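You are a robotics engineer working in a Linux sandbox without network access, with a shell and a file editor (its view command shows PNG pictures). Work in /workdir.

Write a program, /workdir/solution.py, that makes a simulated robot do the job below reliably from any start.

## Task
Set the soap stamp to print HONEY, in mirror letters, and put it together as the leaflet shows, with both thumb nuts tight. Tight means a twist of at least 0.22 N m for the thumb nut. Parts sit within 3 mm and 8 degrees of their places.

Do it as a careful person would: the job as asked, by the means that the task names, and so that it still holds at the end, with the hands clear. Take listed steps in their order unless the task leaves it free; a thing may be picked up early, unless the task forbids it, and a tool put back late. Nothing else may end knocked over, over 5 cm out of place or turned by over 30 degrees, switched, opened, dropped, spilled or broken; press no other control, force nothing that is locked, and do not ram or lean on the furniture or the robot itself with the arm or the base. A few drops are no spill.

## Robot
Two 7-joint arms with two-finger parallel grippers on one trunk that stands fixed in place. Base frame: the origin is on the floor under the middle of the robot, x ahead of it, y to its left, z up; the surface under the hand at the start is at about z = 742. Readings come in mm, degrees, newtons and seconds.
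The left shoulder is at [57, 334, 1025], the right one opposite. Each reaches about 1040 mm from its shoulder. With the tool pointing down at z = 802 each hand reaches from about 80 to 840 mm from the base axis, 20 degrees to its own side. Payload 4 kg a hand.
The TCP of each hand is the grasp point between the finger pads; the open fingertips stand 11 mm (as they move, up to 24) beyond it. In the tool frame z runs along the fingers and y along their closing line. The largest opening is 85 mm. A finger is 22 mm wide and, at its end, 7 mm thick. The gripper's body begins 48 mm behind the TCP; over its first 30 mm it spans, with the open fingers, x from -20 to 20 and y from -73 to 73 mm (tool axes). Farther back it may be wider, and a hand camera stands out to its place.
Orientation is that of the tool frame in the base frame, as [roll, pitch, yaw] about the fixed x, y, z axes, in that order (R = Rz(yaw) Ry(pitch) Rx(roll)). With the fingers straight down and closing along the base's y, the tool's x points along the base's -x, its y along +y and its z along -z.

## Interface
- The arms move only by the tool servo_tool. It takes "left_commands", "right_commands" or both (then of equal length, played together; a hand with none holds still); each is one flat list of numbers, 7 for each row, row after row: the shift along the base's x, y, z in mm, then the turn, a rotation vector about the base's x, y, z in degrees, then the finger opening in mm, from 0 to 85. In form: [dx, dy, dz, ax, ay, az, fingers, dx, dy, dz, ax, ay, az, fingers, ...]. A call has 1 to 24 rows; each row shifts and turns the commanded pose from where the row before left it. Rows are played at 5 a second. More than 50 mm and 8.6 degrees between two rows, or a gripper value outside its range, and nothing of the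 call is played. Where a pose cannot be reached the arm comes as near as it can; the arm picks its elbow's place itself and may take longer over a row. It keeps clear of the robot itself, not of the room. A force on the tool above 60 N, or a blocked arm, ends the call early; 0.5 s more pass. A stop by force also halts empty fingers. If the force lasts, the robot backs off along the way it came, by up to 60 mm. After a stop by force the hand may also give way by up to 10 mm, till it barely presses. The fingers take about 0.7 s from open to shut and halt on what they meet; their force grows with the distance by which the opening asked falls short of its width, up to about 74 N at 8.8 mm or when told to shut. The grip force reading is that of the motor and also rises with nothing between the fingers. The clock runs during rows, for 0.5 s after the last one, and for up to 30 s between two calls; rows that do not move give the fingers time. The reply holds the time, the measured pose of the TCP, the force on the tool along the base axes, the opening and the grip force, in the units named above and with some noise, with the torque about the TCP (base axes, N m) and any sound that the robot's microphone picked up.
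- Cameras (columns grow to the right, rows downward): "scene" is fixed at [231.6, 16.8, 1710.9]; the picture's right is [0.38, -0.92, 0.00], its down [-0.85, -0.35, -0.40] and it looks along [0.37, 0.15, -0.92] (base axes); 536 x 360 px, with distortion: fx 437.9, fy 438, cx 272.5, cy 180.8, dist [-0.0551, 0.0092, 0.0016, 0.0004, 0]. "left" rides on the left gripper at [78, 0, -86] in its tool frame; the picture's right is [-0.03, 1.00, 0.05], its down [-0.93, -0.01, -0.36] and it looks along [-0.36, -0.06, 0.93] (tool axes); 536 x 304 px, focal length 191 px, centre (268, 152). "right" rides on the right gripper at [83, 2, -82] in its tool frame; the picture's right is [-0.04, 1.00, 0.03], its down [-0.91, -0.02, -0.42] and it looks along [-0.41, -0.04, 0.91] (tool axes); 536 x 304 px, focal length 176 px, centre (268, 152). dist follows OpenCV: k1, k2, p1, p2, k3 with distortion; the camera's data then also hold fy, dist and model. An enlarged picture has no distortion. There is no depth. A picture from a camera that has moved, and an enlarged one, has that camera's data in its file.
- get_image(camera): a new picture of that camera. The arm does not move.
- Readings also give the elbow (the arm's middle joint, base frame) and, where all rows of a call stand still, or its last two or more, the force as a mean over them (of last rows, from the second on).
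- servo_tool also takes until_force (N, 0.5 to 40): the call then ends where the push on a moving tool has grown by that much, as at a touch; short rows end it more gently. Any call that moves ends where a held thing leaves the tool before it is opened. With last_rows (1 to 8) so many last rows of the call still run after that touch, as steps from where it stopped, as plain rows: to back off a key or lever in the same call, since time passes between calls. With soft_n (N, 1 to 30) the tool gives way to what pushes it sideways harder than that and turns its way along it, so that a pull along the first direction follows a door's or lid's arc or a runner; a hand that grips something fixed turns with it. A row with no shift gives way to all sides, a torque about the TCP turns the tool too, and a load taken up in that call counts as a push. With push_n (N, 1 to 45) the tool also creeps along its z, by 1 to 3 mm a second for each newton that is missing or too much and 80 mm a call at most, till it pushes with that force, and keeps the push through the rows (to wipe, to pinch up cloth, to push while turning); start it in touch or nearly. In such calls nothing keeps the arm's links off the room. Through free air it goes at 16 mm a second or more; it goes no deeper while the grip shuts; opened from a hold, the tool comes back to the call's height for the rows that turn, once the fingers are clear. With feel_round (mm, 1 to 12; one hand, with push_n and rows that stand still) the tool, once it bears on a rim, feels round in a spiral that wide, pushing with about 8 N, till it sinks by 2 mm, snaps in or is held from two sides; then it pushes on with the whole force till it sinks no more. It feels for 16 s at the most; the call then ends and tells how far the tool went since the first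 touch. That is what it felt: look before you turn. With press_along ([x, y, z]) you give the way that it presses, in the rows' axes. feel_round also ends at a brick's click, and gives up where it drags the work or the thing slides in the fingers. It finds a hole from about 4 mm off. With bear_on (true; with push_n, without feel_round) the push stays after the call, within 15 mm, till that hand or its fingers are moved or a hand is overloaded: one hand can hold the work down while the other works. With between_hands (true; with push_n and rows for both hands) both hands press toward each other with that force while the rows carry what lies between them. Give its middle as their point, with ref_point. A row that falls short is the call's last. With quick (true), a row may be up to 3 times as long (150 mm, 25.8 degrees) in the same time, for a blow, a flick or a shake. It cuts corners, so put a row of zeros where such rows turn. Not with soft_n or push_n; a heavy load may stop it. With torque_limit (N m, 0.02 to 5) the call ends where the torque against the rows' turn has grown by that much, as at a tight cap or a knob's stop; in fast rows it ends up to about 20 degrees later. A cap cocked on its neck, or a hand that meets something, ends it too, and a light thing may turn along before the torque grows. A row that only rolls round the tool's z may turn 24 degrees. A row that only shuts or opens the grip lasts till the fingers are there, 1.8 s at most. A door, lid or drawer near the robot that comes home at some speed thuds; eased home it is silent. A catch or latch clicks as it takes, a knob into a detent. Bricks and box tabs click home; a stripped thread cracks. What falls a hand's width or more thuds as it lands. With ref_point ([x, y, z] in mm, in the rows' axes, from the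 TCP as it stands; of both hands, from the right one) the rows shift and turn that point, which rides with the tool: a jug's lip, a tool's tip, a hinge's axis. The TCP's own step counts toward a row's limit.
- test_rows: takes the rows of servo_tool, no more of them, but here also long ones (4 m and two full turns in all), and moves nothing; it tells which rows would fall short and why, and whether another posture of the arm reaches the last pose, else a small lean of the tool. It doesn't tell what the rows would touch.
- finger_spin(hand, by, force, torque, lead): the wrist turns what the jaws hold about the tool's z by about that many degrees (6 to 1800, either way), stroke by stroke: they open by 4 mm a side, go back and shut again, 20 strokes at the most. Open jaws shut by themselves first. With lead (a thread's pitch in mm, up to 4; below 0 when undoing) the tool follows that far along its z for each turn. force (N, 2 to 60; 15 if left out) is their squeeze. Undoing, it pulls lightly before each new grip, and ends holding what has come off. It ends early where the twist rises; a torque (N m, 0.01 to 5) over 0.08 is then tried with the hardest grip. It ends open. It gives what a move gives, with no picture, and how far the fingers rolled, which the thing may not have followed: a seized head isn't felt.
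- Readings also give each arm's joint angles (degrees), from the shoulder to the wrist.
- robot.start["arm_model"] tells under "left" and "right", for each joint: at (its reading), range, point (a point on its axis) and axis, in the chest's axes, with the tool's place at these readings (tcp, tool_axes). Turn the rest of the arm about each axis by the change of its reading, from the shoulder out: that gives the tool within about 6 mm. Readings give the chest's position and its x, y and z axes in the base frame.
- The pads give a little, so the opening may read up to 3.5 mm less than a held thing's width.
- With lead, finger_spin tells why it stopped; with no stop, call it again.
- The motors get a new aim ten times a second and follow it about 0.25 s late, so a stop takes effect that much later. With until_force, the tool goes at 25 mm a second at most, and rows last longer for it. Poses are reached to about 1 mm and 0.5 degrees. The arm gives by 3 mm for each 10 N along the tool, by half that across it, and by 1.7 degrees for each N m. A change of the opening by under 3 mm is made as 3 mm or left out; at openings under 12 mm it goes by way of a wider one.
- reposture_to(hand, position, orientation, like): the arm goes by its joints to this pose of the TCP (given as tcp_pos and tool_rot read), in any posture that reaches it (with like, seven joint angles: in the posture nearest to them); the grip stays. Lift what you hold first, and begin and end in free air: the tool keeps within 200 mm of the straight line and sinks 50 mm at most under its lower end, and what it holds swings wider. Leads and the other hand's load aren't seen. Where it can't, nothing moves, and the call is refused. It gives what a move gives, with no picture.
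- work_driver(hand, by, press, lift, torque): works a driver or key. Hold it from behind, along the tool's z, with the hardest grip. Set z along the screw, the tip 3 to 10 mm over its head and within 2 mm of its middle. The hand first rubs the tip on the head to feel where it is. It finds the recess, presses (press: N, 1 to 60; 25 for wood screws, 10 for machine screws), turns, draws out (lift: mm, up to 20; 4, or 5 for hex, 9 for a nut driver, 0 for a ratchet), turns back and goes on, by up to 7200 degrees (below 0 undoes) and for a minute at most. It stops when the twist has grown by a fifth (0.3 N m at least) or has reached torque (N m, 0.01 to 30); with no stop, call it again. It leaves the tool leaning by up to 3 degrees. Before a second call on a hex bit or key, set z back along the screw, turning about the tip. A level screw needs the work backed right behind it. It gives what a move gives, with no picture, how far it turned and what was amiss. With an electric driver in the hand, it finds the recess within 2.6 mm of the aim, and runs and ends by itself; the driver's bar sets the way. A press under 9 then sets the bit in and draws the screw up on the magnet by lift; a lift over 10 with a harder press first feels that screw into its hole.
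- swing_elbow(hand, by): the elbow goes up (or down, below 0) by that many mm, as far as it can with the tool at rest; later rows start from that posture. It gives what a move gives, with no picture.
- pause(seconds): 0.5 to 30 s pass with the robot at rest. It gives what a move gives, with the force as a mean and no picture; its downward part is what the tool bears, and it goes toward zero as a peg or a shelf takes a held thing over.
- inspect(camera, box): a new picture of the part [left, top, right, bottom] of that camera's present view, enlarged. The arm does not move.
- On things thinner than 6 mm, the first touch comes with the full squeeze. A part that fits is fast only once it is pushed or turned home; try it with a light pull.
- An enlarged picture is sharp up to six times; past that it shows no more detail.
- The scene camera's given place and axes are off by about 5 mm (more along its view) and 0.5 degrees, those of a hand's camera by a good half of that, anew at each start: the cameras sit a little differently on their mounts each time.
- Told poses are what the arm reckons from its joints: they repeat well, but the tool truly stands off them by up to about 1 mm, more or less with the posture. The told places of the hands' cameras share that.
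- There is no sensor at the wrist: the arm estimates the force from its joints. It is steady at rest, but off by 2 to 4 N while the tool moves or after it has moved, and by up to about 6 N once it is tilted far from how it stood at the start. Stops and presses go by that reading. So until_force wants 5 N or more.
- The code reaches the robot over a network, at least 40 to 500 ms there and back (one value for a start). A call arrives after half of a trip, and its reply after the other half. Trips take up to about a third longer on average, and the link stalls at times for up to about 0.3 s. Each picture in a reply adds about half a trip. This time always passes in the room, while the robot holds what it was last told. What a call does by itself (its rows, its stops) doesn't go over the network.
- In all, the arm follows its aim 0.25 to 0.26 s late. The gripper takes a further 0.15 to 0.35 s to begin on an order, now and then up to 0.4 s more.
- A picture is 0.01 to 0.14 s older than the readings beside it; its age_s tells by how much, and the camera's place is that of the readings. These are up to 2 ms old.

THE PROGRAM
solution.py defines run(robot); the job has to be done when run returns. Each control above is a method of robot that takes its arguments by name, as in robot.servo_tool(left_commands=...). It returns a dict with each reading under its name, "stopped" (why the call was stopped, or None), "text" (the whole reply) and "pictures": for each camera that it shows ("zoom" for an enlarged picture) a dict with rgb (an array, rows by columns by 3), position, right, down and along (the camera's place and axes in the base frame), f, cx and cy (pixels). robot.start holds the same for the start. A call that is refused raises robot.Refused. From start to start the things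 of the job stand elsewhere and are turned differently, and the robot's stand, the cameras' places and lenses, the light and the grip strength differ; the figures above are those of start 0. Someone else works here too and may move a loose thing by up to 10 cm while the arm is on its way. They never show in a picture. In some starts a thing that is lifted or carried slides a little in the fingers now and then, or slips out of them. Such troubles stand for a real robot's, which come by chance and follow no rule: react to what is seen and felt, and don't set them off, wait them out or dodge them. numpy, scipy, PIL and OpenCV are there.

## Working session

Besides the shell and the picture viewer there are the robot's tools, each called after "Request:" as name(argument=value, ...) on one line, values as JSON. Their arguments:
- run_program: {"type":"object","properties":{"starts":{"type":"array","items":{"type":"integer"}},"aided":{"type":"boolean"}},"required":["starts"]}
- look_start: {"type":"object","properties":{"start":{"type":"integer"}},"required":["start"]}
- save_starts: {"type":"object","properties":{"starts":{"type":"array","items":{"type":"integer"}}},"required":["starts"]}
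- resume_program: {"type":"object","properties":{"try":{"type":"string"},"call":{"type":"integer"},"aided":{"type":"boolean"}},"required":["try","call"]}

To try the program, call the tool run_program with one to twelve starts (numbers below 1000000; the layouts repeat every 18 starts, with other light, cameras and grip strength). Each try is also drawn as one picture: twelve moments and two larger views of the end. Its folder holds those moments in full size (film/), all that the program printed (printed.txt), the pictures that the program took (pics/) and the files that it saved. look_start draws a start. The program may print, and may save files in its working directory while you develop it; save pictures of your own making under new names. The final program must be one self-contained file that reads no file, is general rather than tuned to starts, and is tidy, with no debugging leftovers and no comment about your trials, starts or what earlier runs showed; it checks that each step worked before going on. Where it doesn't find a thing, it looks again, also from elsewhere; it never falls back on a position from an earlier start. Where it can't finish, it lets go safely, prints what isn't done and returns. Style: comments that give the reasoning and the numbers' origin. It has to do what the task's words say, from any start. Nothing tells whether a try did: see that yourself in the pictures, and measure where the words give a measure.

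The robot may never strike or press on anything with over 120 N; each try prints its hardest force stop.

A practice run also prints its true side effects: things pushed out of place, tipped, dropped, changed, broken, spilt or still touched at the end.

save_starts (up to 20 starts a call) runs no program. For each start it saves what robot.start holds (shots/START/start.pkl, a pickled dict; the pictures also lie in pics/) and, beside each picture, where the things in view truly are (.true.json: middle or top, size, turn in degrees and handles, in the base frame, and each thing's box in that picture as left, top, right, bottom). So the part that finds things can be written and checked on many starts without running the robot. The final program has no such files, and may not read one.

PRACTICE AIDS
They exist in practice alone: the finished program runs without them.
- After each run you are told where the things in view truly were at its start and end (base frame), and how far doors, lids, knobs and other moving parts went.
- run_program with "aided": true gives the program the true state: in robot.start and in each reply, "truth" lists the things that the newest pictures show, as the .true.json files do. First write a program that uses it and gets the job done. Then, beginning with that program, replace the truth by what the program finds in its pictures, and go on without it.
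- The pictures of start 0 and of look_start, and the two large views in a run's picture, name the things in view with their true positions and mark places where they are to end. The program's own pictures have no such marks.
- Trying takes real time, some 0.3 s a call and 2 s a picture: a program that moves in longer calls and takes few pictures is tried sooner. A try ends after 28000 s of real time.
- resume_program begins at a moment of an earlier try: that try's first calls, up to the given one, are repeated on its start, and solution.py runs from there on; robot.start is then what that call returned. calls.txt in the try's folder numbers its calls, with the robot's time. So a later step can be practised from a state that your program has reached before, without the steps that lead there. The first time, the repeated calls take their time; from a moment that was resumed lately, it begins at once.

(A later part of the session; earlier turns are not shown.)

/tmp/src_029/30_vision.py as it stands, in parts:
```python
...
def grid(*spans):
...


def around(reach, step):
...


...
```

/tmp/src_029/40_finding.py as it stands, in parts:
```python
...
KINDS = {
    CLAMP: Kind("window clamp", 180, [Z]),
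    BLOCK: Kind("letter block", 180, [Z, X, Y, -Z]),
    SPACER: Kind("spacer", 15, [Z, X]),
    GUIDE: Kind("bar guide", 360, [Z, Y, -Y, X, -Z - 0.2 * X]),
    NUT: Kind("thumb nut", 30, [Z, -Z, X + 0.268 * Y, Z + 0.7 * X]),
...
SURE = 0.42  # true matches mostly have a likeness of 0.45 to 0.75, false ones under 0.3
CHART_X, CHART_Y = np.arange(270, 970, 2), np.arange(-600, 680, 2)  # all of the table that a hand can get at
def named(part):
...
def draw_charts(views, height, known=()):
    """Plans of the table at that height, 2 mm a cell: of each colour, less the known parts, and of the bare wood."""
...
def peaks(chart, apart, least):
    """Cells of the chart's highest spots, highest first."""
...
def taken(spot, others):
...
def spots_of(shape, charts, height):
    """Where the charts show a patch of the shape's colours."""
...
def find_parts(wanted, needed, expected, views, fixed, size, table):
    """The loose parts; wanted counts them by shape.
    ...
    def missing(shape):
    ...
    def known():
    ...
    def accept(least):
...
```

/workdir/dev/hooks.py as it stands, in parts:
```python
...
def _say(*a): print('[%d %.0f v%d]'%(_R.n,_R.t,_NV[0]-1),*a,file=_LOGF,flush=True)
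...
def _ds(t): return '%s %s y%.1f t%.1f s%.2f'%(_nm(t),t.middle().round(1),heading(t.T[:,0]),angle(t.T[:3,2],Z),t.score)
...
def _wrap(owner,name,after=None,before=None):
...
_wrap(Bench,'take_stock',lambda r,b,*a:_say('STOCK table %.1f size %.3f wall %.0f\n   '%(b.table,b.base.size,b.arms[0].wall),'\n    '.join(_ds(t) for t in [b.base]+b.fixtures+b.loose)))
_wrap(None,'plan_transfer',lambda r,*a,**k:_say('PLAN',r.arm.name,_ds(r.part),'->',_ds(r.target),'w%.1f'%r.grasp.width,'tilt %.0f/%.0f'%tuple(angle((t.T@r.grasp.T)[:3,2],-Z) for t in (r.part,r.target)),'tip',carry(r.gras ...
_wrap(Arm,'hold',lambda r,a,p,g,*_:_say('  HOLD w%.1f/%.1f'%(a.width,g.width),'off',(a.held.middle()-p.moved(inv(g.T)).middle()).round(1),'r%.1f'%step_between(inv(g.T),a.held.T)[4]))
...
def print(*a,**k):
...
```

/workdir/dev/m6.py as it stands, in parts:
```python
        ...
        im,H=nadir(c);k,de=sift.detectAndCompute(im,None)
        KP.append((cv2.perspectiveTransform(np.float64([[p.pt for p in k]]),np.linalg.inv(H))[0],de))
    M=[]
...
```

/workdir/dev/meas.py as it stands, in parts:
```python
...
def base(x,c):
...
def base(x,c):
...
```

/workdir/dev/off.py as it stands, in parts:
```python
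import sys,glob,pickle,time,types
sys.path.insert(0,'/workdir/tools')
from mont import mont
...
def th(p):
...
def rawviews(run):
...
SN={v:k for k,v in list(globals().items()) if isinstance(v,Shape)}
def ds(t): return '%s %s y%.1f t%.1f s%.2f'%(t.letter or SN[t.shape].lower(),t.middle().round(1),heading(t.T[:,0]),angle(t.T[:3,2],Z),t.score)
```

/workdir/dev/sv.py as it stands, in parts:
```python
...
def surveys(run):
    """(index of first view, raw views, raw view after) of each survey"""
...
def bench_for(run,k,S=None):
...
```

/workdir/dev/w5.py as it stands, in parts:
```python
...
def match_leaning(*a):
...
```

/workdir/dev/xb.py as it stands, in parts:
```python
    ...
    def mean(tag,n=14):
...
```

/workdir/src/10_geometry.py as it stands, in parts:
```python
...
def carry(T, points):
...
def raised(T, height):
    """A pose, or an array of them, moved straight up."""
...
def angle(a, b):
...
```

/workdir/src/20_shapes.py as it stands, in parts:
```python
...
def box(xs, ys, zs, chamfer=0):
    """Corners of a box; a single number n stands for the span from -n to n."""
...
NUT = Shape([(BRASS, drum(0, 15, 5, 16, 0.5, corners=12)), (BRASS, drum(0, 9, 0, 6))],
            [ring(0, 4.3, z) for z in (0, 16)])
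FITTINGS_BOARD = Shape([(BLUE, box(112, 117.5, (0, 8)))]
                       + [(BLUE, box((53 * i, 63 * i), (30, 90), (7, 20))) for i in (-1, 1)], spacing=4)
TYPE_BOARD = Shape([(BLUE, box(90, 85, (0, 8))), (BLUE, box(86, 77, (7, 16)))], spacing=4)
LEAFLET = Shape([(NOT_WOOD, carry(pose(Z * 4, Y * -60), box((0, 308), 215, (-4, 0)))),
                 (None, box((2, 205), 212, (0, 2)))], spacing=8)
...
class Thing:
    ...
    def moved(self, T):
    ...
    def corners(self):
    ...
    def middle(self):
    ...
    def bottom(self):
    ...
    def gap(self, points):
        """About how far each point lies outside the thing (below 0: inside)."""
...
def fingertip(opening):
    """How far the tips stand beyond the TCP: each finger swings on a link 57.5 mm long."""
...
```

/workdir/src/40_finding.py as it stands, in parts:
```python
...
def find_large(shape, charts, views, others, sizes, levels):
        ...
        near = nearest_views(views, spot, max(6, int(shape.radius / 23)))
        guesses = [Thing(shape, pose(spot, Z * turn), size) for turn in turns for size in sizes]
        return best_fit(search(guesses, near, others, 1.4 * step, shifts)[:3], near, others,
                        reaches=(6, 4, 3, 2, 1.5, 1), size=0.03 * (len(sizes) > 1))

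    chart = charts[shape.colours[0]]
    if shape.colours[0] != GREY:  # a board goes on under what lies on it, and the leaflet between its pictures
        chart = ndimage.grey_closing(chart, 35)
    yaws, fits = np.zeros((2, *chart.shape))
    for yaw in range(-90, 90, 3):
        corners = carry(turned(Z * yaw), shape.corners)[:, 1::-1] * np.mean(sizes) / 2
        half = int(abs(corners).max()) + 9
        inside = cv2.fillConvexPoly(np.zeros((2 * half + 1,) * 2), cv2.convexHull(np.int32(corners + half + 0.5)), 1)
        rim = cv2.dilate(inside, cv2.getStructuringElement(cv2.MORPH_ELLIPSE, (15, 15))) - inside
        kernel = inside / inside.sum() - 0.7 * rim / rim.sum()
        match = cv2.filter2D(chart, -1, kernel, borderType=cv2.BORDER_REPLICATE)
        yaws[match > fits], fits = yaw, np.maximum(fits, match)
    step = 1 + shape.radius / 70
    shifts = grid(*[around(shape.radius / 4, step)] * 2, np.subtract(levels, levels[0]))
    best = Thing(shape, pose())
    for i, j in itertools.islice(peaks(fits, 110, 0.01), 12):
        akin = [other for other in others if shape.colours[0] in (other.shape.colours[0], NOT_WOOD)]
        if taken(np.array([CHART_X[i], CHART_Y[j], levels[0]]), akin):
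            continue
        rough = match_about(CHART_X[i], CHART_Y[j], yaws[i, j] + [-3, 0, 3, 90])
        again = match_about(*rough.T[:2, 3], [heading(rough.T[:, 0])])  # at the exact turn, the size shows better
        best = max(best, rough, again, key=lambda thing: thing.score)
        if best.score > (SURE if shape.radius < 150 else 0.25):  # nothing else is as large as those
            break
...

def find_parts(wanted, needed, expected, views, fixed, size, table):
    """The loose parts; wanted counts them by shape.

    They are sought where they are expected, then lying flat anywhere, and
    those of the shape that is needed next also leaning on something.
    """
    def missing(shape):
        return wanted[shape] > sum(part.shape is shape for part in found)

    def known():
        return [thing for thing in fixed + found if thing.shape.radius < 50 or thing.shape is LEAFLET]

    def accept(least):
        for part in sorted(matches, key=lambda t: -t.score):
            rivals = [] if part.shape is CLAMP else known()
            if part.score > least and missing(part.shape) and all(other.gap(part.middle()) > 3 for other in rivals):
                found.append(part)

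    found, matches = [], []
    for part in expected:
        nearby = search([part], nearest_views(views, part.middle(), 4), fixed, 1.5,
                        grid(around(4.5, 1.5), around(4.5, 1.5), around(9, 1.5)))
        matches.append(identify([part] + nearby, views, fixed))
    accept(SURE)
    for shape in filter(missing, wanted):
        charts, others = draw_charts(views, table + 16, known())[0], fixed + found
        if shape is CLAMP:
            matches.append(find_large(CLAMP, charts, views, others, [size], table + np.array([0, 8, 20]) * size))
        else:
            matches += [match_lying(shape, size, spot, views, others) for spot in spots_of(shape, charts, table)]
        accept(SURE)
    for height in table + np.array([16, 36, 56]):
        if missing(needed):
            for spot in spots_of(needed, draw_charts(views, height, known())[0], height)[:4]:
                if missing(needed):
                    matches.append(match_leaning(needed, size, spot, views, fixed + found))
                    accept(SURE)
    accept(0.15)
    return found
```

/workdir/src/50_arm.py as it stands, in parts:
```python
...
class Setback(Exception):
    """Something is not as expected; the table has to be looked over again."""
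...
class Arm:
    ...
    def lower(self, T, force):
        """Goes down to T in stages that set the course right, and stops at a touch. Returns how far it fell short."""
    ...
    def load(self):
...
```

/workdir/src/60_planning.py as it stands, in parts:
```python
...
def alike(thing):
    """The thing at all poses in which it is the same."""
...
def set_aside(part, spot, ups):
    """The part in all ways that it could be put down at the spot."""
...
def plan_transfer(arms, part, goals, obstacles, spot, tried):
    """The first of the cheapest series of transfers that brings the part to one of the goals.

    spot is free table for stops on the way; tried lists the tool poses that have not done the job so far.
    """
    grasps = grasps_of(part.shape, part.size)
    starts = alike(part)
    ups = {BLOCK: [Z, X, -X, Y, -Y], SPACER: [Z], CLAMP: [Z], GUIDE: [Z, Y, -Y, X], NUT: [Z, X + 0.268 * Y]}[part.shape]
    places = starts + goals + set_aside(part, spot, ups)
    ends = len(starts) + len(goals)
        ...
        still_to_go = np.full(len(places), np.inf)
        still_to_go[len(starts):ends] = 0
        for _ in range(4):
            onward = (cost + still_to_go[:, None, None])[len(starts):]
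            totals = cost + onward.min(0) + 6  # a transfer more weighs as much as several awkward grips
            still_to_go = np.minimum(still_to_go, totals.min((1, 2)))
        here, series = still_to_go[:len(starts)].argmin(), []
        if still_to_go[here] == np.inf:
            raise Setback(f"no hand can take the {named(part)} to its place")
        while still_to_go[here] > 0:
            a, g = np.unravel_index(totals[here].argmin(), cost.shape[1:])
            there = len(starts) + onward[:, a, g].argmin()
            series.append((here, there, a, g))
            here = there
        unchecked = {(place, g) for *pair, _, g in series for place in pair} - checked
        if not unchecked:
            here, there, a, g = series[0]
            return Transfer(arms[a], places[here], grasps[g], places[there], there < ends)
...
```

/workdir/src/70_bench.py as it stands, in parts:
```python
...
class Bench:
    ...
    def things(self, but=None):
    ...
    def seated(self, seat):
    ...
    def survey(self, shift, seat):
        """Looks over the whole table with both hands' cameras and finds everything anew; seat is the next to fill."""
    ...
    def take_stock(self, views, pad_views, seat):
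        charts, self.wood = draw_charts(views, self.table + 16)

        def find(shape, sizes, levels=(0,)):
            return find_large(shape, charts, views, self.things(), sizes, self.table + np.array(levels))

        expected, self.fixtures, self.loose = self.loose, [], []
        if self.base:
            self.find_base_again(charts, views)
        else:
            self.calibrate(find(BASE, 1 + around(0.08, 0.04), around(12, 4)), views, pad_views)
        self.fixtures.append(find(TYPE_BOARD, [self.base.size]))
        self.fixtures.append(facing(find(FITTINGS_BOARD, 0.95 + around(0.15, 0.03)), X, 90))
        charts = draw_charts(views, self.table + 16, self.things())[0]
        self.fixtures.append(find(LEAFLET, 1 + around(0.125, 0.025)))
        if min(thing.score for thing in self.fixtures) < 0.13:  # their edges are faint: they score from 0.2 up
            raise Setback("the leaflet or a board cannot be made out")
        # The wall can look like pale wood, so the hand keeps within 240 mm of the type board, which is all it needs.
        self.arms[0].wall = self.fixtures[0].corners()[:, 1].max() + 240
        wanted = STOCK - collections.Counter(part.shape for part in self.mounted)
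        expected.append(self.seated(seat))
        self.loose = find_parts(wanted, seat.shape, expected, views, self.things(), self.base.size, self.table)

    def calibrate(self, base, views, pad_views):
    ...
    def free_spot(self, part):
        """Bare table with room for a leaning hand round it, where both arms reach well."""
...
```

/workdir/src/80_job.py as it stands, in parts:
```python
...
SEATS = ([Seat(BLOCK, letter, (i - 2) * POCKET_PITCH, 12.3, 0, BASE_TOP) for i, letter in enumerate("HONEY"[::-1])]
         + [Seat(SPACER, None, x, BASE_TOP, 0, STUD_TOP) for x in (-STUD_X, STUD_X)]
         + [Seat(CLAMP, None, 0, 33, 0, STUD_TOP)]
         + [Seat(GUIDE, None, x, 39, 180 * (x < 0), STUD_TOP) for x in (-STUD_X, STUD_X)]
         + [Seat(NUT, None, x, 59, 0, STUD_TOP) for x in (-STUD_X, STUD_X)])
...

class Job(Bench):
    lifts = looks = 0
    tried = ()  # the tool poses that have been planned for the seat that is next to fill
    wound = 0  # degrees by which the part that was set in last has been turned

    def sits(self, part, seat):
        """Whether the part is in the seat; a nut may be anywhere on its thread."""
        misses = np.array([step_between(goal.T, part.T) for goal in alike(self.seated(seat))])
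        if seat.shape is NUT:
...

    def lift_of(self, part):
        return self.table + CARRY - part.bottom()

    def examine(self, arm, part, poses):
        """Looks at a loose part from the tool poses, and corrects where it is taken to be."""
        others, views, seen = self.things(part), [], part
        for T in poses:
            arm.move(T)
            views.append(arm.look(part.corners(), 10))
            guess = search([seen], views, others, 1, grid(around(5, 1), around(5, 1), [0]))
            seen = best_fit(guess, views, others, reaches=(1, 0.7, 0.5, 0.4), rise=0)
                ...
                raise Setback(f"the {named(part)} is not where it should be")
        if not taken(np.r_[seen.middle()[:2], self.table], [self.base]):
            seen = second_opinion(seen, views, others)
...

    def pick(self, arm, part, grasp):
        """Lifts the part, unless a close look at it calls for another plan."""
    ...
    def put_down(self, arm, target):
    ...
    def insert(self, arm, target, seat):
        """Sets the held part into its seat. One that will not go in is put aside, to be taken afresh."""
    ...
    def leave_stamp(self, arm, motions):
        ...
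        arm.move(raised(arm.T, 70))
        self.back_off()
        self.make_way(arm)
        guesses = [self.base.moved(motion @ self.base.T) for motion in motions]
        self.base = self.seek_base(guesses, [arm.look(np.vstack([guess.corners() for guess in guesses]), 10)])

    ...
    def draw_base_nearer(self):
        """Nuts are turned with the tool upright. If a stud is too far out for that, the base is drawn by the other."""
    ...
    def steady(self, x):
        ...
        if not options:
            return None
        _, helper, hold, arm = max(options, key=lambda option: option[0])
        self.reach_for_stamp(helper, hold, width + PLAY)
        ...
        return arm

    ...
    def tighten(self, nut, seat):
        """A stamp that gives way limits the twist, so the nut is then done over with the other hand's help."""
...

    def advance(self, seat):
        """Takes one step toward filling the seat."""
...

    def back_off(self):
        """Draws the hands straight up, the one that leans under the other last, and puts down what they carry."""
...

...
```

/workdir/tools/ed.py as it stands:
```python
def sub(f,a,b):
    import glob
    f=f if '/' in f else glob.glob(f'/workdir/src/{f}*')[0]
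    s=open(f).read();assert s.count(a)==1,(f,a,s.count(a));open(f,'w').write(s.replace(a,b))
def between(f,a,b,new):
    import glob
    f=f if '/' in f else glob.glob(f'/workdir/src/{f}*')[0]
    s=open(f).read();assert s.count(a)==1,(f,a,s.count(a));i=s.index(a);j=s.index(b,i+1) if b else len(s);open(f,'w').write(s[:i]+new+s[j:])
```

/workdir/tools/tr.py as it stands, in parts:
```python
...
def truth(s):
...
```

```bash
cd /workdir && python - <<'EOF'
import sys;sys.path.insert(0,'/workdir/tools')
from ed import *
sub('20','(30, 90), (7, 20))','(30, 90), (0, 20))')
sub('20','box(86, 77, (7, 16))','box(86, 77, (0, 16))')
sub('70','''        self.fixtures.append(find(LEAFLET, 1 + around(0.125, 0.025)))
''','''        self.fixtures = [*map(self.grounded, self.fixtures), find(LEAFLET, 1 + around(0.125, 0.025))]
''')
sub('70','''        expected.append(self.seated(seat))
        self.loose = find_parts(wanted, seat.shape, expected, views, self.things(), self.base.size, self.table)
''','''        found = find_parts(wanted, self.seated(seat), expected, views, self.things(), self.table)
        self.loose = [self.grounded(part) for part in found]

    def grounded(self, thing):
        """The thing set right down on the table or a board: by the pictures alone, its height is up to 3 mm off."""
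        boards = [board for board in self.fixtures[:2] if board.gap(thing.middle()) < thing.shape.radius]
        levels = self.table + np.hstack([0, *(board.size * board.shape.corners[:, 2] for board in boards)])
        rise = min(levels - thing.bottom(), key=abs)
        return thing.moved(raised(thing.T, rise)) if -1.5 < rise < 4 else thing  # the pictures mostly put it too low
''')
sub('40','''def find_parts(wanted, needed, expected, views, fixed, size, table):
    """The loose parts; wanted counts them by shape.

    They are sought where they are expected, then lying flat anywhere, and
    those of the shape that is needed next also leaning on something.
''','''def find_parts(wanted, goal, expected, views, fixed, table):
    """The loose parts; wanted counts them by shape, and goal is the next one as it would sit in its seat.

    They are sought where they are expected, then lying flat anywhere, and
    those of the goal's shape also leaning on something, or askew in the seat.
''')
sub('40','''    found, matches = [], []
    for part in expected:
''','''    def likely_spots():
        for height in table + np.array([16, 36, 56]):
            yield from spots_of(goal.shape, draw_charts(views, height, known())[0], height)[:4]
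        yield goal.middle()

    found, matches, size = [], [], goal.size
    for part in expected + [goal]:
''')
between('40','''    for height in table + np.array([16, 36, 56]):
        if missing(needed):''','    accept(0.15)','''    for spot in itertools.takewhile(lambda _: missing(goal.shape), likely_spots()):
        matches.append(match_leaning(goal.shape, size, spot, views, fixed + found))
        accept(SURE + 0.1)  # among so many turns, a wrong one may come out fairly well
''')
sub('60','''            raise Setback(f"no hand can take the {named(part)} to its place")
''','''            return None
''')
sub('60','''that brings the part to one of the goals.''','''that brings the part to one of the goals, if there is any.''')
between('80','''    def advance(self, seat):''','''    def back_off(self):''','''    def choose(self, seat, parts):
        """One of the parts and its next transfer. If no hand can get at any of them, a neighbour has to make room."""
        parts = sorted(parts, key=lambda part: (not self.on_stamp(part), -part.score))  # there it would bar the seat
        neighbours = [other for other in self.loose if other not in parts and other.gap(parts[0].corners()).min() < 20
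                      and any(fits(other, later) for later in SEATS)]
        for part in parts + neighbours:
            spot = self.free_spot(part)
            goals = alike(self.seated(seat)) if fits(part, seat) else set_aside(part, spot, [Z])
            if transfer := plan_transfer(self.arms, part, goals, self.things(part), spot, self.tried):
                self.tried += (transfer.part.T @ transfer.grasp.T, transfer.target.T @ transfer.grasp.T)
                part.T = transfer.part.T
                return part, transfer
        raise Setback(f"no hand can take the {named(seat)} to its place")

    def advance(self, seat):
        """Takes one step toward filling the seat. If its letter is not in sight, a block is stood up to be read."""
        fitting = [part for part in self.loose if fits(part, seat)]
        unread = [part for part in self.loose if part.shape is seat.shape and not part.letter]
        for part in fitting:
            if self.sits(part, seat):
                if seat.shape is NUT:
                    self.tighten(part, seat)
                self.loose.remove(part)
                self.mounted.append(part.moved(inv(self.base.T) @ part.T))
                self.tried = ()
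                return
        if not fitting + unread:
            raise Setback(f"the {named(seat)} is nowhere to be seen")
        if len(self.mounted) == 5:
            self.draw_base_nearer()
        part, transfer = self.choose(seat, fitting or unread)
        if self.pick(transfer.arm, part, transfer.grasp):
            if fits(part, seat) and transfer.final:
                self.insert(transfer.arm, transfer.target, seat)
            else:
                self.put_down(transfer.arm, transfer.target)

''')
sub('80','''        if not taken(np.r_[seen.middle()[:2], self.table], [self.base]):''','''        if not self.on_stamp(seen):''')
sub('80','''    def lift_of(self, part):''','''    def on_stamp(self, part):
        return taken(np.r_[part.middle()[:2], self.table], [self.base])

    def lift_of(self, part):''')
sub('80','''class Job(Bench):''','''def fits(part, seat):
    return part.shape is seat.shape and part.letter == seat.letter


class Job(Bench):''')
sub('80','''                    self.back_off()
                    self.survey(''','''                    self.back_off()
                    if self.looks > 2:  # what was known may be what misleads
                        self.loose = []
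                    self.survey(''')
sub('40','''    yaws, fits = np.zeros((2, *chart.shape))''','''    yaws, merits = np.zeros((2, *chart.shape))''')
sub('40','''yaws[match > fits], fits = yaw, np.maximum(fits, match)''','''yaws[match > merits], merits = yaw, np.maximum(merits, match)''')
sub('40','peaks(fits, 110','peaks(merits, 110')
sub('/workdir/dev/hooks.py',"_wrap(None,'plan_transfer',lambda r,*a,**k:_say(","_wrap(None,'plan_transfer',lambda r,*a,**k:_say('NOPLAN',_ds(a[1])) if not r else _say(")
EOF
awk 'length>120' src/*.py; grep -n "\bfits\b" src/[1-7]*.py | cut -c1-140; cat dev/w5.py; cat > dev/g7.py <<'EOF'
exec(open('/workdir/dev/sv.py').read())
for a in sys.argv[1:]:
    run,k=a.split(':');k=int(k);b,V=bench_for(run,k);t0=time.time()
    st,L=pickle.load(open(f'/workdir/runs/{run}/rec.pkl','rb'));seat=SEATS[len(b.mounted)]
    b.take_stock(V,[],seat);print(a,named(seat),'%.0f s'%(time.time()-t0))
    for t in b.fixtures+b.loose:
        if t.shape is seat.shape or t.shape not in KINDS: print('   ',ds(t),'%.1f'%(t.bottom()-b.table))
    w=b.arms[0].wall;b.arms=Job(types.SimpleNamespace(start=st)).arms;b.arms[0].wall=w
    try:
        p,r=b.choose(seat,[t for t in b.loose if fits(t,seat)] or [t for t in b.loose if t.shape is seat.shape and not t.letter])
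        print('  PLAN',r.arm.name,ds(p),'->',ds(r.target),[round(angle((t.T@r.grasp.T)[:3,2],-Z)) for t in (r.part,r.target)],carry(r.grasp.T,Z*fingertip(r.grasp.width)),r.final)
    except Setback as e: print(e)
EOF
python dev/g7.py 035_start66:1 035_start66:2; grep -n -E "STOCK|PRINT" runs/030_start55/log.txt | cut -c1-120
```

```text
src/40_finding.py:123:    """The best match for a large thing, sought where its footprint fits the chart of its colour."""
exec(open('/workdir/dev/sv.py').read())
import resource
_ml=match_leaning
def match_leaning(*a):
    t=time.time();r=_ml(*a);print('   leaning',a[2],ds(r),'%.0fs'%(time.time()-t));return r
for a in sys.argv[1:]:
    run,k=a.split(':');b,V=bench_for(run,int(k));t=time.time();b0=b.base
    b.arms[0].wall=0
    b.take_stock(V,[],SEATS[len(b.mounted)])
    print(a,'%.0fs'%(time.time()-t),'mem %.0f'%(resource.getrusage(0).ru_maxrss/1024),'base d',step_between(b0.T,b.base.T)[[0,1,5]])
    for t in b.fixtures+b.loose: print('  ',ds(t))
    del V,b
035_start66:1 thumb nut 57 s
    type_board [627.9 365.5 747.9] y-72.4 t0.0 s0.54 0.0
    fittings_board [ 679.9 -128.   749. ] y-91.2 t0.0 s0.67 0.0
    leaflet [912.2 193.3 858.9] y-0.3 t0.0 s0.28 0.9
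    nut [ 620.1 -218.8  755.5] y-7.2 t0.0 s0.76 7.6
    nut [679.4 209.4 805.7] y170.0 t37.1 s0.73 53.8
  PLAN left nut [679.4 209.4 805.7] y170.0 t37.1 s0.73 -> nut [450.    0.  747.9] y60.0 t0.0 s0.73 [9, 30] [-1.26 -0.34  8.72] False
035_start66:2 thumb nut 56 s
    type_board [627.9 365.2 747.9] y-72.5 t0.0 s0.59 0.0
    fittings_board [ 680.2 -127.6  749.1] y-91.2 t0.0 s0.67 0.0
    leaflet [930.5 231.9 883.3] y-0.3 t0.0 s0.36 1.1
    nut [465.   69.3 747.9] y-0.6 t0.0 s0.80 0.0
    nut [679.4 209.2 805.5] y170.5 t36.6 s0.70 53.6
  PLAN left nut [679.4 209.2 805.5] y-9.5 t36.6 s0.70 -> nut [444.  -10.  747.9] y-120.0 t0.0 s0.70 [8, 30] [1.26 0.34 8.72] False
1:[216 197 v21] STOCK table 750.2 size 1.069 wall 613
34:[299 355 v34] PRINT Looking again: no hand can take the letter block to its place.
36:[480 510 v50] STOCK table 750.2 size 1.069 wall 613
106:[723 948 v89] PRINT Looking again: the letter block O is not where it should be.
108:[905 1100 v105] STOCK table 750.2 size 1.069 wall 613
272:[1590 2639 v183] PRINT The stamp is set to HONEY and both nuts are tight.
```

```bash
cd /workdir && cat > dev/g8.py <<'EOF'
exec(open('/workdir/dev/sv.py').read())
D=sorted(glob.glob('/workdir/runs/02[789]_*')+glob.glob('/workdir/runs/03[045]_*'))[int(sys.argv[1])::2]
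for d in D:
    run=d.split('/')[-1];S,R=surveys(run);c=S[0][2];del R
    st,L=pickle.load(open(d+'/rec.pkl','rb'));j=Job(types.SimpleNamespace(start=st))
    T=[th(p) for p in c['things']];j.table=c['table'];j.base=T[0];res=[];rises=[]
    for g in (0,1):
        j.fixtures=[t for t in T[1:] if t.shape not in KINDS];j.loose=[t for t in T[1:] if t.shape in KINDS]
        j.arms[0].wall=j.fixtures[0].corners()[:,1].max()+240
        if g:
            old=j.fixtures[:2]+j.loose
            j.fixtures[:2]=map(j.grounded,j.fixtures[:2]);j.loose=list(map(j.grounded,j.loose))
            rises=['%s %.1f@%.1f t%.0f'%(SN[a.shape],b.T[2,3]-a.T[2,3],b.bottom()-j.table,angle(a.T[:3,2],Z)) for a,b in zip(old,j.fixtures[:2]+j.loose) if a is b or not -1<b.T[2,3]-a.T[2,3]<3]
        o=[]
        for p in j.loose:
            if p.letter in ('K','L'): continue
            spot=np.r_[450,0,j.table];r=plan_transfer(j.arms,p,set_aside(p,spot,[Z]),j.things(p),spot,())
            o.append((ds(p),r and round(r.grasp.cost,1)))
        res.append(o)
    print(run,rises,[(a[0],a[1],b[1]) for a,b in zip(*res) if a[1] is None or b[1] is None or b[1]>a[1]+.5],flush=True)
EOF
(python dev/g8.py 0 > /tmp/g0 2>&1 & python dev/g8.py 1 > /tmp/g1 2>&1; wait); sort /tmp/g0 /tmp/g1 | sed 's/np.float64//g' | cut -c1-330
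```

```text
027_start39 [] []
027_start40 [] []
027_start41 [] []
027_start42 ['TYPE_BOARD 3.1@0.0 t0', 'CLAMP -1.2@18.8 t0'] []
027_start43 ['TYPE_BOARD 3.2@0.0 t0', 'GUIDE -1.1@7.6 t0', 'GUIDE -1.1@7.6 t0', 'SPACER -1.1@7.6 t0'] []
027_start44 ['TYPE_BOARD 3.6@0.0 t0', 'CLAMP -1.4@18.8 t0'] [('block [755.8 317.7 746. ] y166.4 t90.0 s0.62', 2.8, None)]
028_start21 [] []
028_start31 [] []
028_start40 [] []
028_start41 [] []
028_start42 ['CLAMP -1.5@18.8 t0'] []
028_start45 ['BLOCK 0.0@2.9 t90'] []
029_start21 [] []
029_start46 ['TYPE_BOARD 3.1@0.0 t0'] []
029_start47 ['TYPE_BOARD 3.8@0.0 t0', 'CLAMP -1.2@18.2 t0'] []
029_start48 [] []
029_start49 [] []
029_start50 ['CLAMP 0.0@19.4 t0'] []
030_start21 [] []
030_start31 [] []
030_start52 [] []
030_start53 [] []
030_start55 [] [('block [786.3 257.3 756.5] y-44.2 t90.0 s0.59', None, None)]
030_start62 ['CLAMP 0.0@21.9 t0', 'GUIDE -1.4@7.5 t0', 'GUIDE 0.0@9.6 t0'] []
034_start54 ['CLAMP 0.0@19.4 t0'] []
034_start56 ['CLAMP 0.0@19.3 t0'] [('nut [ 508.2 -126.5  746.7] y10.9 t0.0 s0.74', None, None), ('nut [ 712.5 -207.6  742.6] y-170.3 t39.9 s0.67', None, None), ('spacer [ 520.1 -226.   745.9] y-1.4 t0.0 s0.67', None, None), ('spacer [ 524.5 -179.8  745.9] y-0.8 t0.0 s0.63', None, None)]
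034_start57 [] []
034_start58 [] []
034_start59 [] []
034_start60 ['CLAMP 0.0@20.4 t0'] []
035_start61 ['TYPE_BOARD -1.3@0.0 t0'] []
035_start63 [] []
035_start64 [] []
035_start65 [] []
035_start66 [] []
035_start67 [] []
```

```bash
cd /workdir && cat tools/tr.py && cat > dev/g9.py <<'EOF'
exec(open('/workdir/dev/off.py').read())
import re
rows=[]
for s in range(58):
    T=truth(s);g=lambda k:[t for t in T if k in t['name']]
    if not(g('base') and g('fittings') and g('clamp')): continue
    b,f,c=g('base')[0],g('fittings')[0],g('clamp')[0];k=b['size'][0]/200;table=b['centre'][2]-30*k
    on=[t['centre'][2]-h*k-table for n,h in(('guide',10),('nut',8),('spacer',6.5)) for t in g(n) if not t['tilt']];on=[z for z in on if z>5]
    rows.append((k,f['size'][0]/224,f['size'][1]/235,f['size'][2],np.mean(on),c['centre'][2]-5.5*k-table,s))
r=np.array(sorted(rows));print(r[::3])
for col,n in((4,'top'),(5,'rib')):
    for x,m in((0,'kit'),(1,'board')): p=np.polyfit(r[:,x]-1,r[:,col],1);print(n,m,p,np.std(r[:,col]-np.polyval(p,r[:,x]-1)))
EOF
python dev/g9.py; grep -E "PLAN|PRINT" runs/027_start44/log.txt | head -12 | cut -c1-190
```

```text
import json,sys,pickle
def truth(s):
    T={}
    for c in ('scene','left','right'):
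        for t in json.load(open(f'/workdir/shots/{s}/pics/000_{c}.true.json'))['things']:
            T[(t['name'],tuple(t['centre']))]=t
    return sorted(T.values(),key=lambda t:t['name'])
if __name__=='__main__':
  for s in sys.argv[1:]:
    st=pickle.load(open(f'/workdir/shots/{s}/start.pkl','rb'))
    print('==',s,st['left_tcp_pos'],st['right_tcp_pos'])
    print('; '.join(f"{t['name'].replace('brass letter ','').replace(' block','').split()[-1]} {[int(v) for v in t['centre']]} y{int(t['yaw'])}"+(f" TILT{t['tilt']}" if t['tilt'] else '') for t in truth(s)))
[[ 0.93  0.89  0.89 19.    7.53 18.66  3.  ]
 [ 0.94  0.89  0.89 20.    7.89 19.03 38.  ]
 [ 0.94  0.95  0.94 21.    8.59 21.03 44.  ]
 [ 0.95  0.9   0.9  19.    7.91 18.4   5.  ]
 [ 0.97  0.94  0.94 20.    7.37 19.76 15.  ]
 [ 0.98  0.9   0.89 21.    8.84 22.13 32.  ]
 [ 1.01  0.87  0.87 20.    8.15 19.87 36.  ]
 [ 1.04  0.87  0.87 19.    7.87 18.6  17.  ]
 [ 1.04  0.95  0.95 19.    7.84 18.6  48.  ]
 [ 1.07  1.01  1.01 20.    8.03 20.22 37.  ]]
top kit [-1.02  7.89] 0.3976951013683965
top board [-0.6   7.86] 0.4000169218717799
rib kit [-4.57 19.62] 0.924528307470925
rib board [ 5.93 20.03] 0.9189047493355065
[210 222 v21] PLAN left Y [770.9 349.9 755.8] y-114.2 t0.0 s0.73 -> Y [593.4 161.3 769.3] y-31.3 t0.0 s0.00 w20.7 tilt 15/15 tip [-0.7  0.  12.3] final
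[256 330 v28] PLAN left E [574.7 368.9 762.9] y2.2 t0.0 s0.59 -> E [605.5 154.4 769.3] y-31.3 t0.0 s0.00 w15.0 tilt 0/0 tip [ 4.7  0.  20.9] final
[298 396 v35] PLAN left block [755.8 317.7 746. ] y166.4 t90.0 s0.62 -> block [450.    0.  747.9] y0.0 t90.0 s0.62 w20.7 tilt 0/0 tip [-2.8  0.  15. ] 
[330 455 v41] PLAN left block [450.8  -2.1 747.9] y-90.1 t90.0 s0.55 -> block [450.    0.  757.8] y30.0 t0.0 s0.55 w20.7 tilt 30/60 tip [ 0.8  0.  15.5] final
[337 467 v43] PLAN left N [450.7  -2.6 747.9] y-90.1 t90.0 s0.56 -> N [450.    0.  757.8] y60.0 t0.0 s0.56 w20.7 tilt 30/60 tip [ 0.8  0.  15.5] 
[354 503 v46] PRINT Looking again: the letter block N has slipped out of the fingers.
[536 690 v62] PLAN left block [398.8 -11.7 746.8] y-108.5 t90.0 s0.58 -> block [482.    0.  757.8] y60.0 t0.0 s0.58 w20.7 tilt 30/60 tip [ 0.8  0.  15.5] final
[572 781 v68] PLAN left N [482.8   1.  757.8] y59.7 t0.0 s0.54 -> N [617.6 146.6 769.3] y148.7 t0.0 s0.00 w15.0 tilt 0/0 tip [-4.7  0.  20.9] final
[610 847 v75] PLAN left O [759.9 398.9 756.7] y20.1 t0.0 s0.78 -> O [629.7 139.7 769.3] y-31.2 t0.0 s0.00 w15.0 tilt 7/7 tip [ 5.2  0.  21.5] final
[648 909 v82] PLAN left H [689.8 395.5 763.5] y89.4 t0.0 s0.66 -> H [641.7 132.4 769.3] y148.7 t0.0 s0.00 w15.0 tilt 0/0 tip [-4.7  0.  20.9] final
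[686 975 v89] PLAN left spacer [711.9   8.5 746.2] y-59.4 t180.0 s0.71 -> spacer [558.3 183.2 766.2] y-31.3 t180.0 s0.00 w18.8 tilt 15/15 tip [5.1 0.  5.7] final
[727 1048 v96] PLAN left spacer [ 554.3 -114.5  755.2] y133.6 t0.0 s0.67 -> spacer [676.7 111.2 766.2] y148.7 t0.0 s0.00 w18.8 tilt 0/0 tip [0.  0.  2.8] final
```

```bash
cd /workdir && python - <<'EOF'
import sys;sys.path.insert(0,'/workdir/tools')
from ed import *
from tr import truth
print(sorted({(round(b['size'][0]/200,2),t['size'][2],round(t['size'][0]/180,2)) for s in range(0,58,3) for T in [truth(s)] for b in T if 'base' in b['name'] for t in T if 'type' in t['name']}))
sub('20','box(112, 117.5, (0, 8))','box(105, 110.5, (0, 8))')
sub('20','box((53 * i, 63 * i), (30, 90), (0, 20))','box((50 * i, 59 * i), (28, 85), (7, 20))')
sub('20','box(86, 77, (0, 16))','box(86, 77, (7, 16))')
sub('70','0.95 + around(0.15, 0.03)','1 + around(0.15, 0.03)')
between('70','        boards = [board for board in self.fixtures[:2]','        return thing.moved(raised(thing.T, rise))','''        tops = [(8 * self.base.size, 16 * self.base.size), 8]  # of the type board and the fittings board
        tops = [top for top, board in zip(tops, self.fixtures) if board.gap(thing.middle()) < thing.shape.radius]
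        rise = min(self.table + np.hstack([0, *tops]) - thing.bottom(), key=abs)
''')
EOF
cat > dev/g10.py <<'EOF'
# replan every step of recorded runs with grounded things
exec(open('/workdir/dev/sv.py').read())
for run in sys.argv[1:]:
    R=rawviews(run);st,L=pickle.load(open(f'/workdir/runs/{run}/rec.pkl','rb'));j=Job(types.SimpleNamespace(start=st));out=[]
    for i,c in enumerate(R):
        if c['where'][-2:]!=['pick','examine'] or R[i-1]['where']==c['where']: continue
        T=[th(p) for p in c['things']];m=c['mounted'];j.table=c['table'];j.base=T[0];j.mounted=[t.moved(inv(j.base.T)@t.T) for t in T[1:1+m]]
        j.fixtures=[t for t in T[1+m:] if t.shape not in KINDS];j.fixtures[1].size/=.94;j.arms[0].wall=j.fixtures[0].corners()[:,1].max()+240
        j.fixtures[:2]=map(j.grounded,j.fixtures[:2]);j.loose=[j.grounded(t) for t in T[1+m:] if t.shape in KINDS];j.tried=();seat=SEATS[m]
        P=grid(CHART_X,CHART_Y,[j.table+1]);j.wood=np.all([f.gap(P)>0 for f in j.fixtures]+[P[:,0]>350],0).reshape(len(CHART_X),-1)
        try:
            p,r=j.choose(seat,[t for t in j.loose if fits(t,seat)] or [t for t in j.loose if t.shape is seat.shape and not t.letter])
            out.append('%s%s:%.1f'%(p.letter or SN[p.shape][:2].lower(),'' if fits(p,seat) else '!',r.grasp.cost))
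        except Setback as e: out.append('NONE@%d'%i)
    print(run,' '.join(out),flush=True)
EOF
(python dev/g10.py 027_start44 030_start55 034_start54 034_start56 034_start57 034_start58 034_start59 034_start60 029_start50 030_start52 > /tmp/g0 2>&1 & python dev/g10.py 030_start62 035_start61 035_start63 035_start64 035_start65 035_start66 035_start67 030_start53 029_start46 > /tmp/g1 2>&1; wait); sort /tmp/g0 /tmp/g1 | cut -c1-260
```

```text
[(0.93, 15.0, 0.93), (0.97, 16.0, 0.97), (1.01, 16.0, 1.02), (1.05, 17.0, 1.05)]
027_start44 Y:0.0 E:0.1 bl!:0.0 bl!:0.8 bl!:0.8 N:0.1 O:0.1 H:0.1 sp:0.5 sp:0.0 cl:0.0 gu:0.6 gu:0.0 gu:0.6 nu:0.0 nu:0.0 nu:0.0
029_start46 bl!:0.0 bl!:0.8 bl!:0.3 bl!:0.3 Y:0.3 bl!:0.3 Y:0.0 E:0.5 N:0.8 O:0.1 H:0.1 sp:0.0 sp:0.0 cl:0.0 gu:1.0 gu:0.6 gu:0.6 gu:0.6 nu:0.0 nu:0.5 nu:0.5 nu:0.0 nu:0.0 nu:0.0
029_start50 Y:0.0 E:0.1 N:0.1 O:0.1 bl!:0.0 bl!:0.8 H:0.1 sp:0.0 sp:0.1 cl:0.0 gu:0.6 gu:0.9 nu:0.0 nu:0.0 nu:0.0
030_start52 Y:0.0 E:0.1 N:0.1 O:0.1 H:0.1 sp:0.0 sp:0.0 cl:1.0 gu:0.6 gu:0.6 gu:1.0 nu:0.0 nu:0.0
030_start53 Y:0.1 E:0.1 N:0.1 O:0.1 bl!:0.0 bl!:0.8 bl!:0.8 H:0.1 sp:0.5 sp:0.1 cl:0.0 gu:0.6 gu:0.6 gu:0.6 nu:0.0 nu:0.0
030_start55 Y:0.1 Y:0.1 bl!:0.8 bl!:1.2 bl!:0.8 E:0.1 N:0.1 O:0.3 O:0.1 H:0.8 sp:0.1 sp:0.0 cl:0.0 gu:0.9 gu:0.6 nu:0.0 nu:0.0 nu:0.0
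030_start62 Y:0.0 E:0.1 bl!:0.0 bl!:0.8 N:0.1 O:0.1 H:0.1 sp:0.5 sp:0.0 cl:0.0 cl:1.0 cl:3.8 cl:3.3 cl:3.8 cl:3.8 cl:3.3
034_start54 Y:0.0 E:0.1 N:0.1 O:0.1 H:0.1 sp:0.0 sp:0.0 cl:0.0 gu:0.6 gu:0.6 nu:0.0 nu:0.0 nu:0.0
034_start56 Y:0.0 E:0.1 N:0.1 O:0.1 H:0.1 sp:0.0 sp:0.0 cl:0.5 gu:0.6 gu:0.9 nu:0.0 nu:0.0 nu:0.0
034_start57 Y:0.0 E:0.1 E:0.1 N:0.1 bl!:0.8 O:0.1 H:0.1 sp:0.0 sp:0.1 cl:0.0 gu:0.6 gu:0.6 nu:0.0 nu:0.0 nu:0.0
034_start58 Y:0.0 E:0.1 N:0.1 O:0.1 H:0.1 sp:0.0 sp:0.0 cl:0.0 gu:0.6 gu:0.6 nu:0.0 nu:0.0
034_start59 Y:0.0 E:0.1 N:0.1 O:0.1 H:0.1 sp:0.7 sp:0.0 cl:0.0 gu:0.0 gu:0.0 gu:0.6 gu:0.6 nu:0.0 nu:0.0
034_start60 Y:0.0 E:0.1 N:0.1 O:0.1 H:0.1 sp:0.0 sp:0.0 cl:0.0 gu:0.9 gu:0.6 gu:0.0 gu:0.6 gu:0.6 gu:0.6 nu:0.0 nu:0.0
035_start61 Y:0.0 bl!:0.0 E:0.8 E:0.1 N:0.1 bl!:0.0 bl!:0.8 H:0.1 sp:0.0 sp:0.0 cl:0.0 gu:0.9 gu:0.6 gu:0.6 nu:0.0 nu:0.0 nu:0.0
035_start63 bl!:0.0 bl!:0.8 bl!:0.8 bl!:0.3 E:0.8 E:0.8 N:0.1 O:0.1 H:0.8 H:0.1 sp:0.0 sp:0.0 cl:0.0 gu:0.6 gu:0.6 nu:0.0 nu:0.0 nu:0.0 nu:0.0
035_start64 bl!:0.0 bl!:0.8 bl!:0.3 Y:0.0 E:0.5 N:0.8 O:0.1 H:0.1 sp:0.0 sp:0.0 cl:0.0 gu:1.0 gu:0.6 nu:0.0 nu:0.0
035_start65 Y:0.0 E:0.1 N:0.1 O:0.1 H:0.1 sp:0.0 sp:0.0 cl:0.0 gu:1.0 gu:0.0 gu:0.6 gu:0.6 nu:0.0 nu:0.0 nu:0.0
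035_start66 bl!:0.3 Y:0.0 E:0.1 bl!:0.0 bl!:0.8 N:0.9 O:0.1 H:0.8 sp:0.5 sp:0.0 cl:0.0 gu:0.9 gu:0.9 nu:0.0 nu:0.0 nu:0.0
035_start67 Y:0.0 E:0.3 E:0.1 N:0.1 O:0.5 H:0.0 sp:0.0 sp:0.0 cl:0.0 gu:0.6 gu:0.9 gu:0.6 nu:0.0 nu:0.0
```

```bash
cd /workdir && ./mk.sh; awk 'length>120' src/*.py; wc -l src/*.py solution.py; cat mk.sh; cat dev/dig.sh; ls runs | tail; df -h . | tail -1
```

```text
    91 src/10_geometry.py
   202 src/20_shapes.py
   287 src/30_vision.py
   254 src/40_finding.py
   213 src/50_arm.py
   135 src/60_planning.py
   191 src/70_bench.py
   358 src/80_job.py
  1804 solution.py
  3535 total
#!/bin/bash
cd /workdir; cat src/*.py "$@" dev/hooks.py > solution.py; python -c "import ast;ast.parse(open('solution.py').read())"
cd /workdir; rm -rf runs/*/pics
for d in runs/$1*; do echo "== $d"; grep -E "PRINT|END|REFUSED|Traceback|CLASP" $d/log.txt | grep -v "is set to HONEY" | cut -c1-130
grep -E "NIP|SEEK|NUT" $d/log.txt | awk '/NIP/{match($0,/NIP \[[^]]*\]/);s=substr($0,RSTART+5,RLENGTH-6);n=split(s,a," ");match($0,/Tz [^ ]*/);printf "%s/%s ",a[n],substr($0,RSTART+3,RLENGTH-3);g=$NF;p=1;next} /SEEK/&&p{match($0,/d \[[^]]*\]/);n=split(substr($0,RSTART+3,RLENGTH-4),a," ");printf "turn %s; ",a[n];p=0} /NUT/{print "wound",$NF,"grip",g}'; done; date
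034_start59
034_start60
035_start61
035_start63
035_start64
035_start65
035_start66
035_start67
036_start66
037_start66
/dev/vda        252G  5.4G   76G   7% /
```

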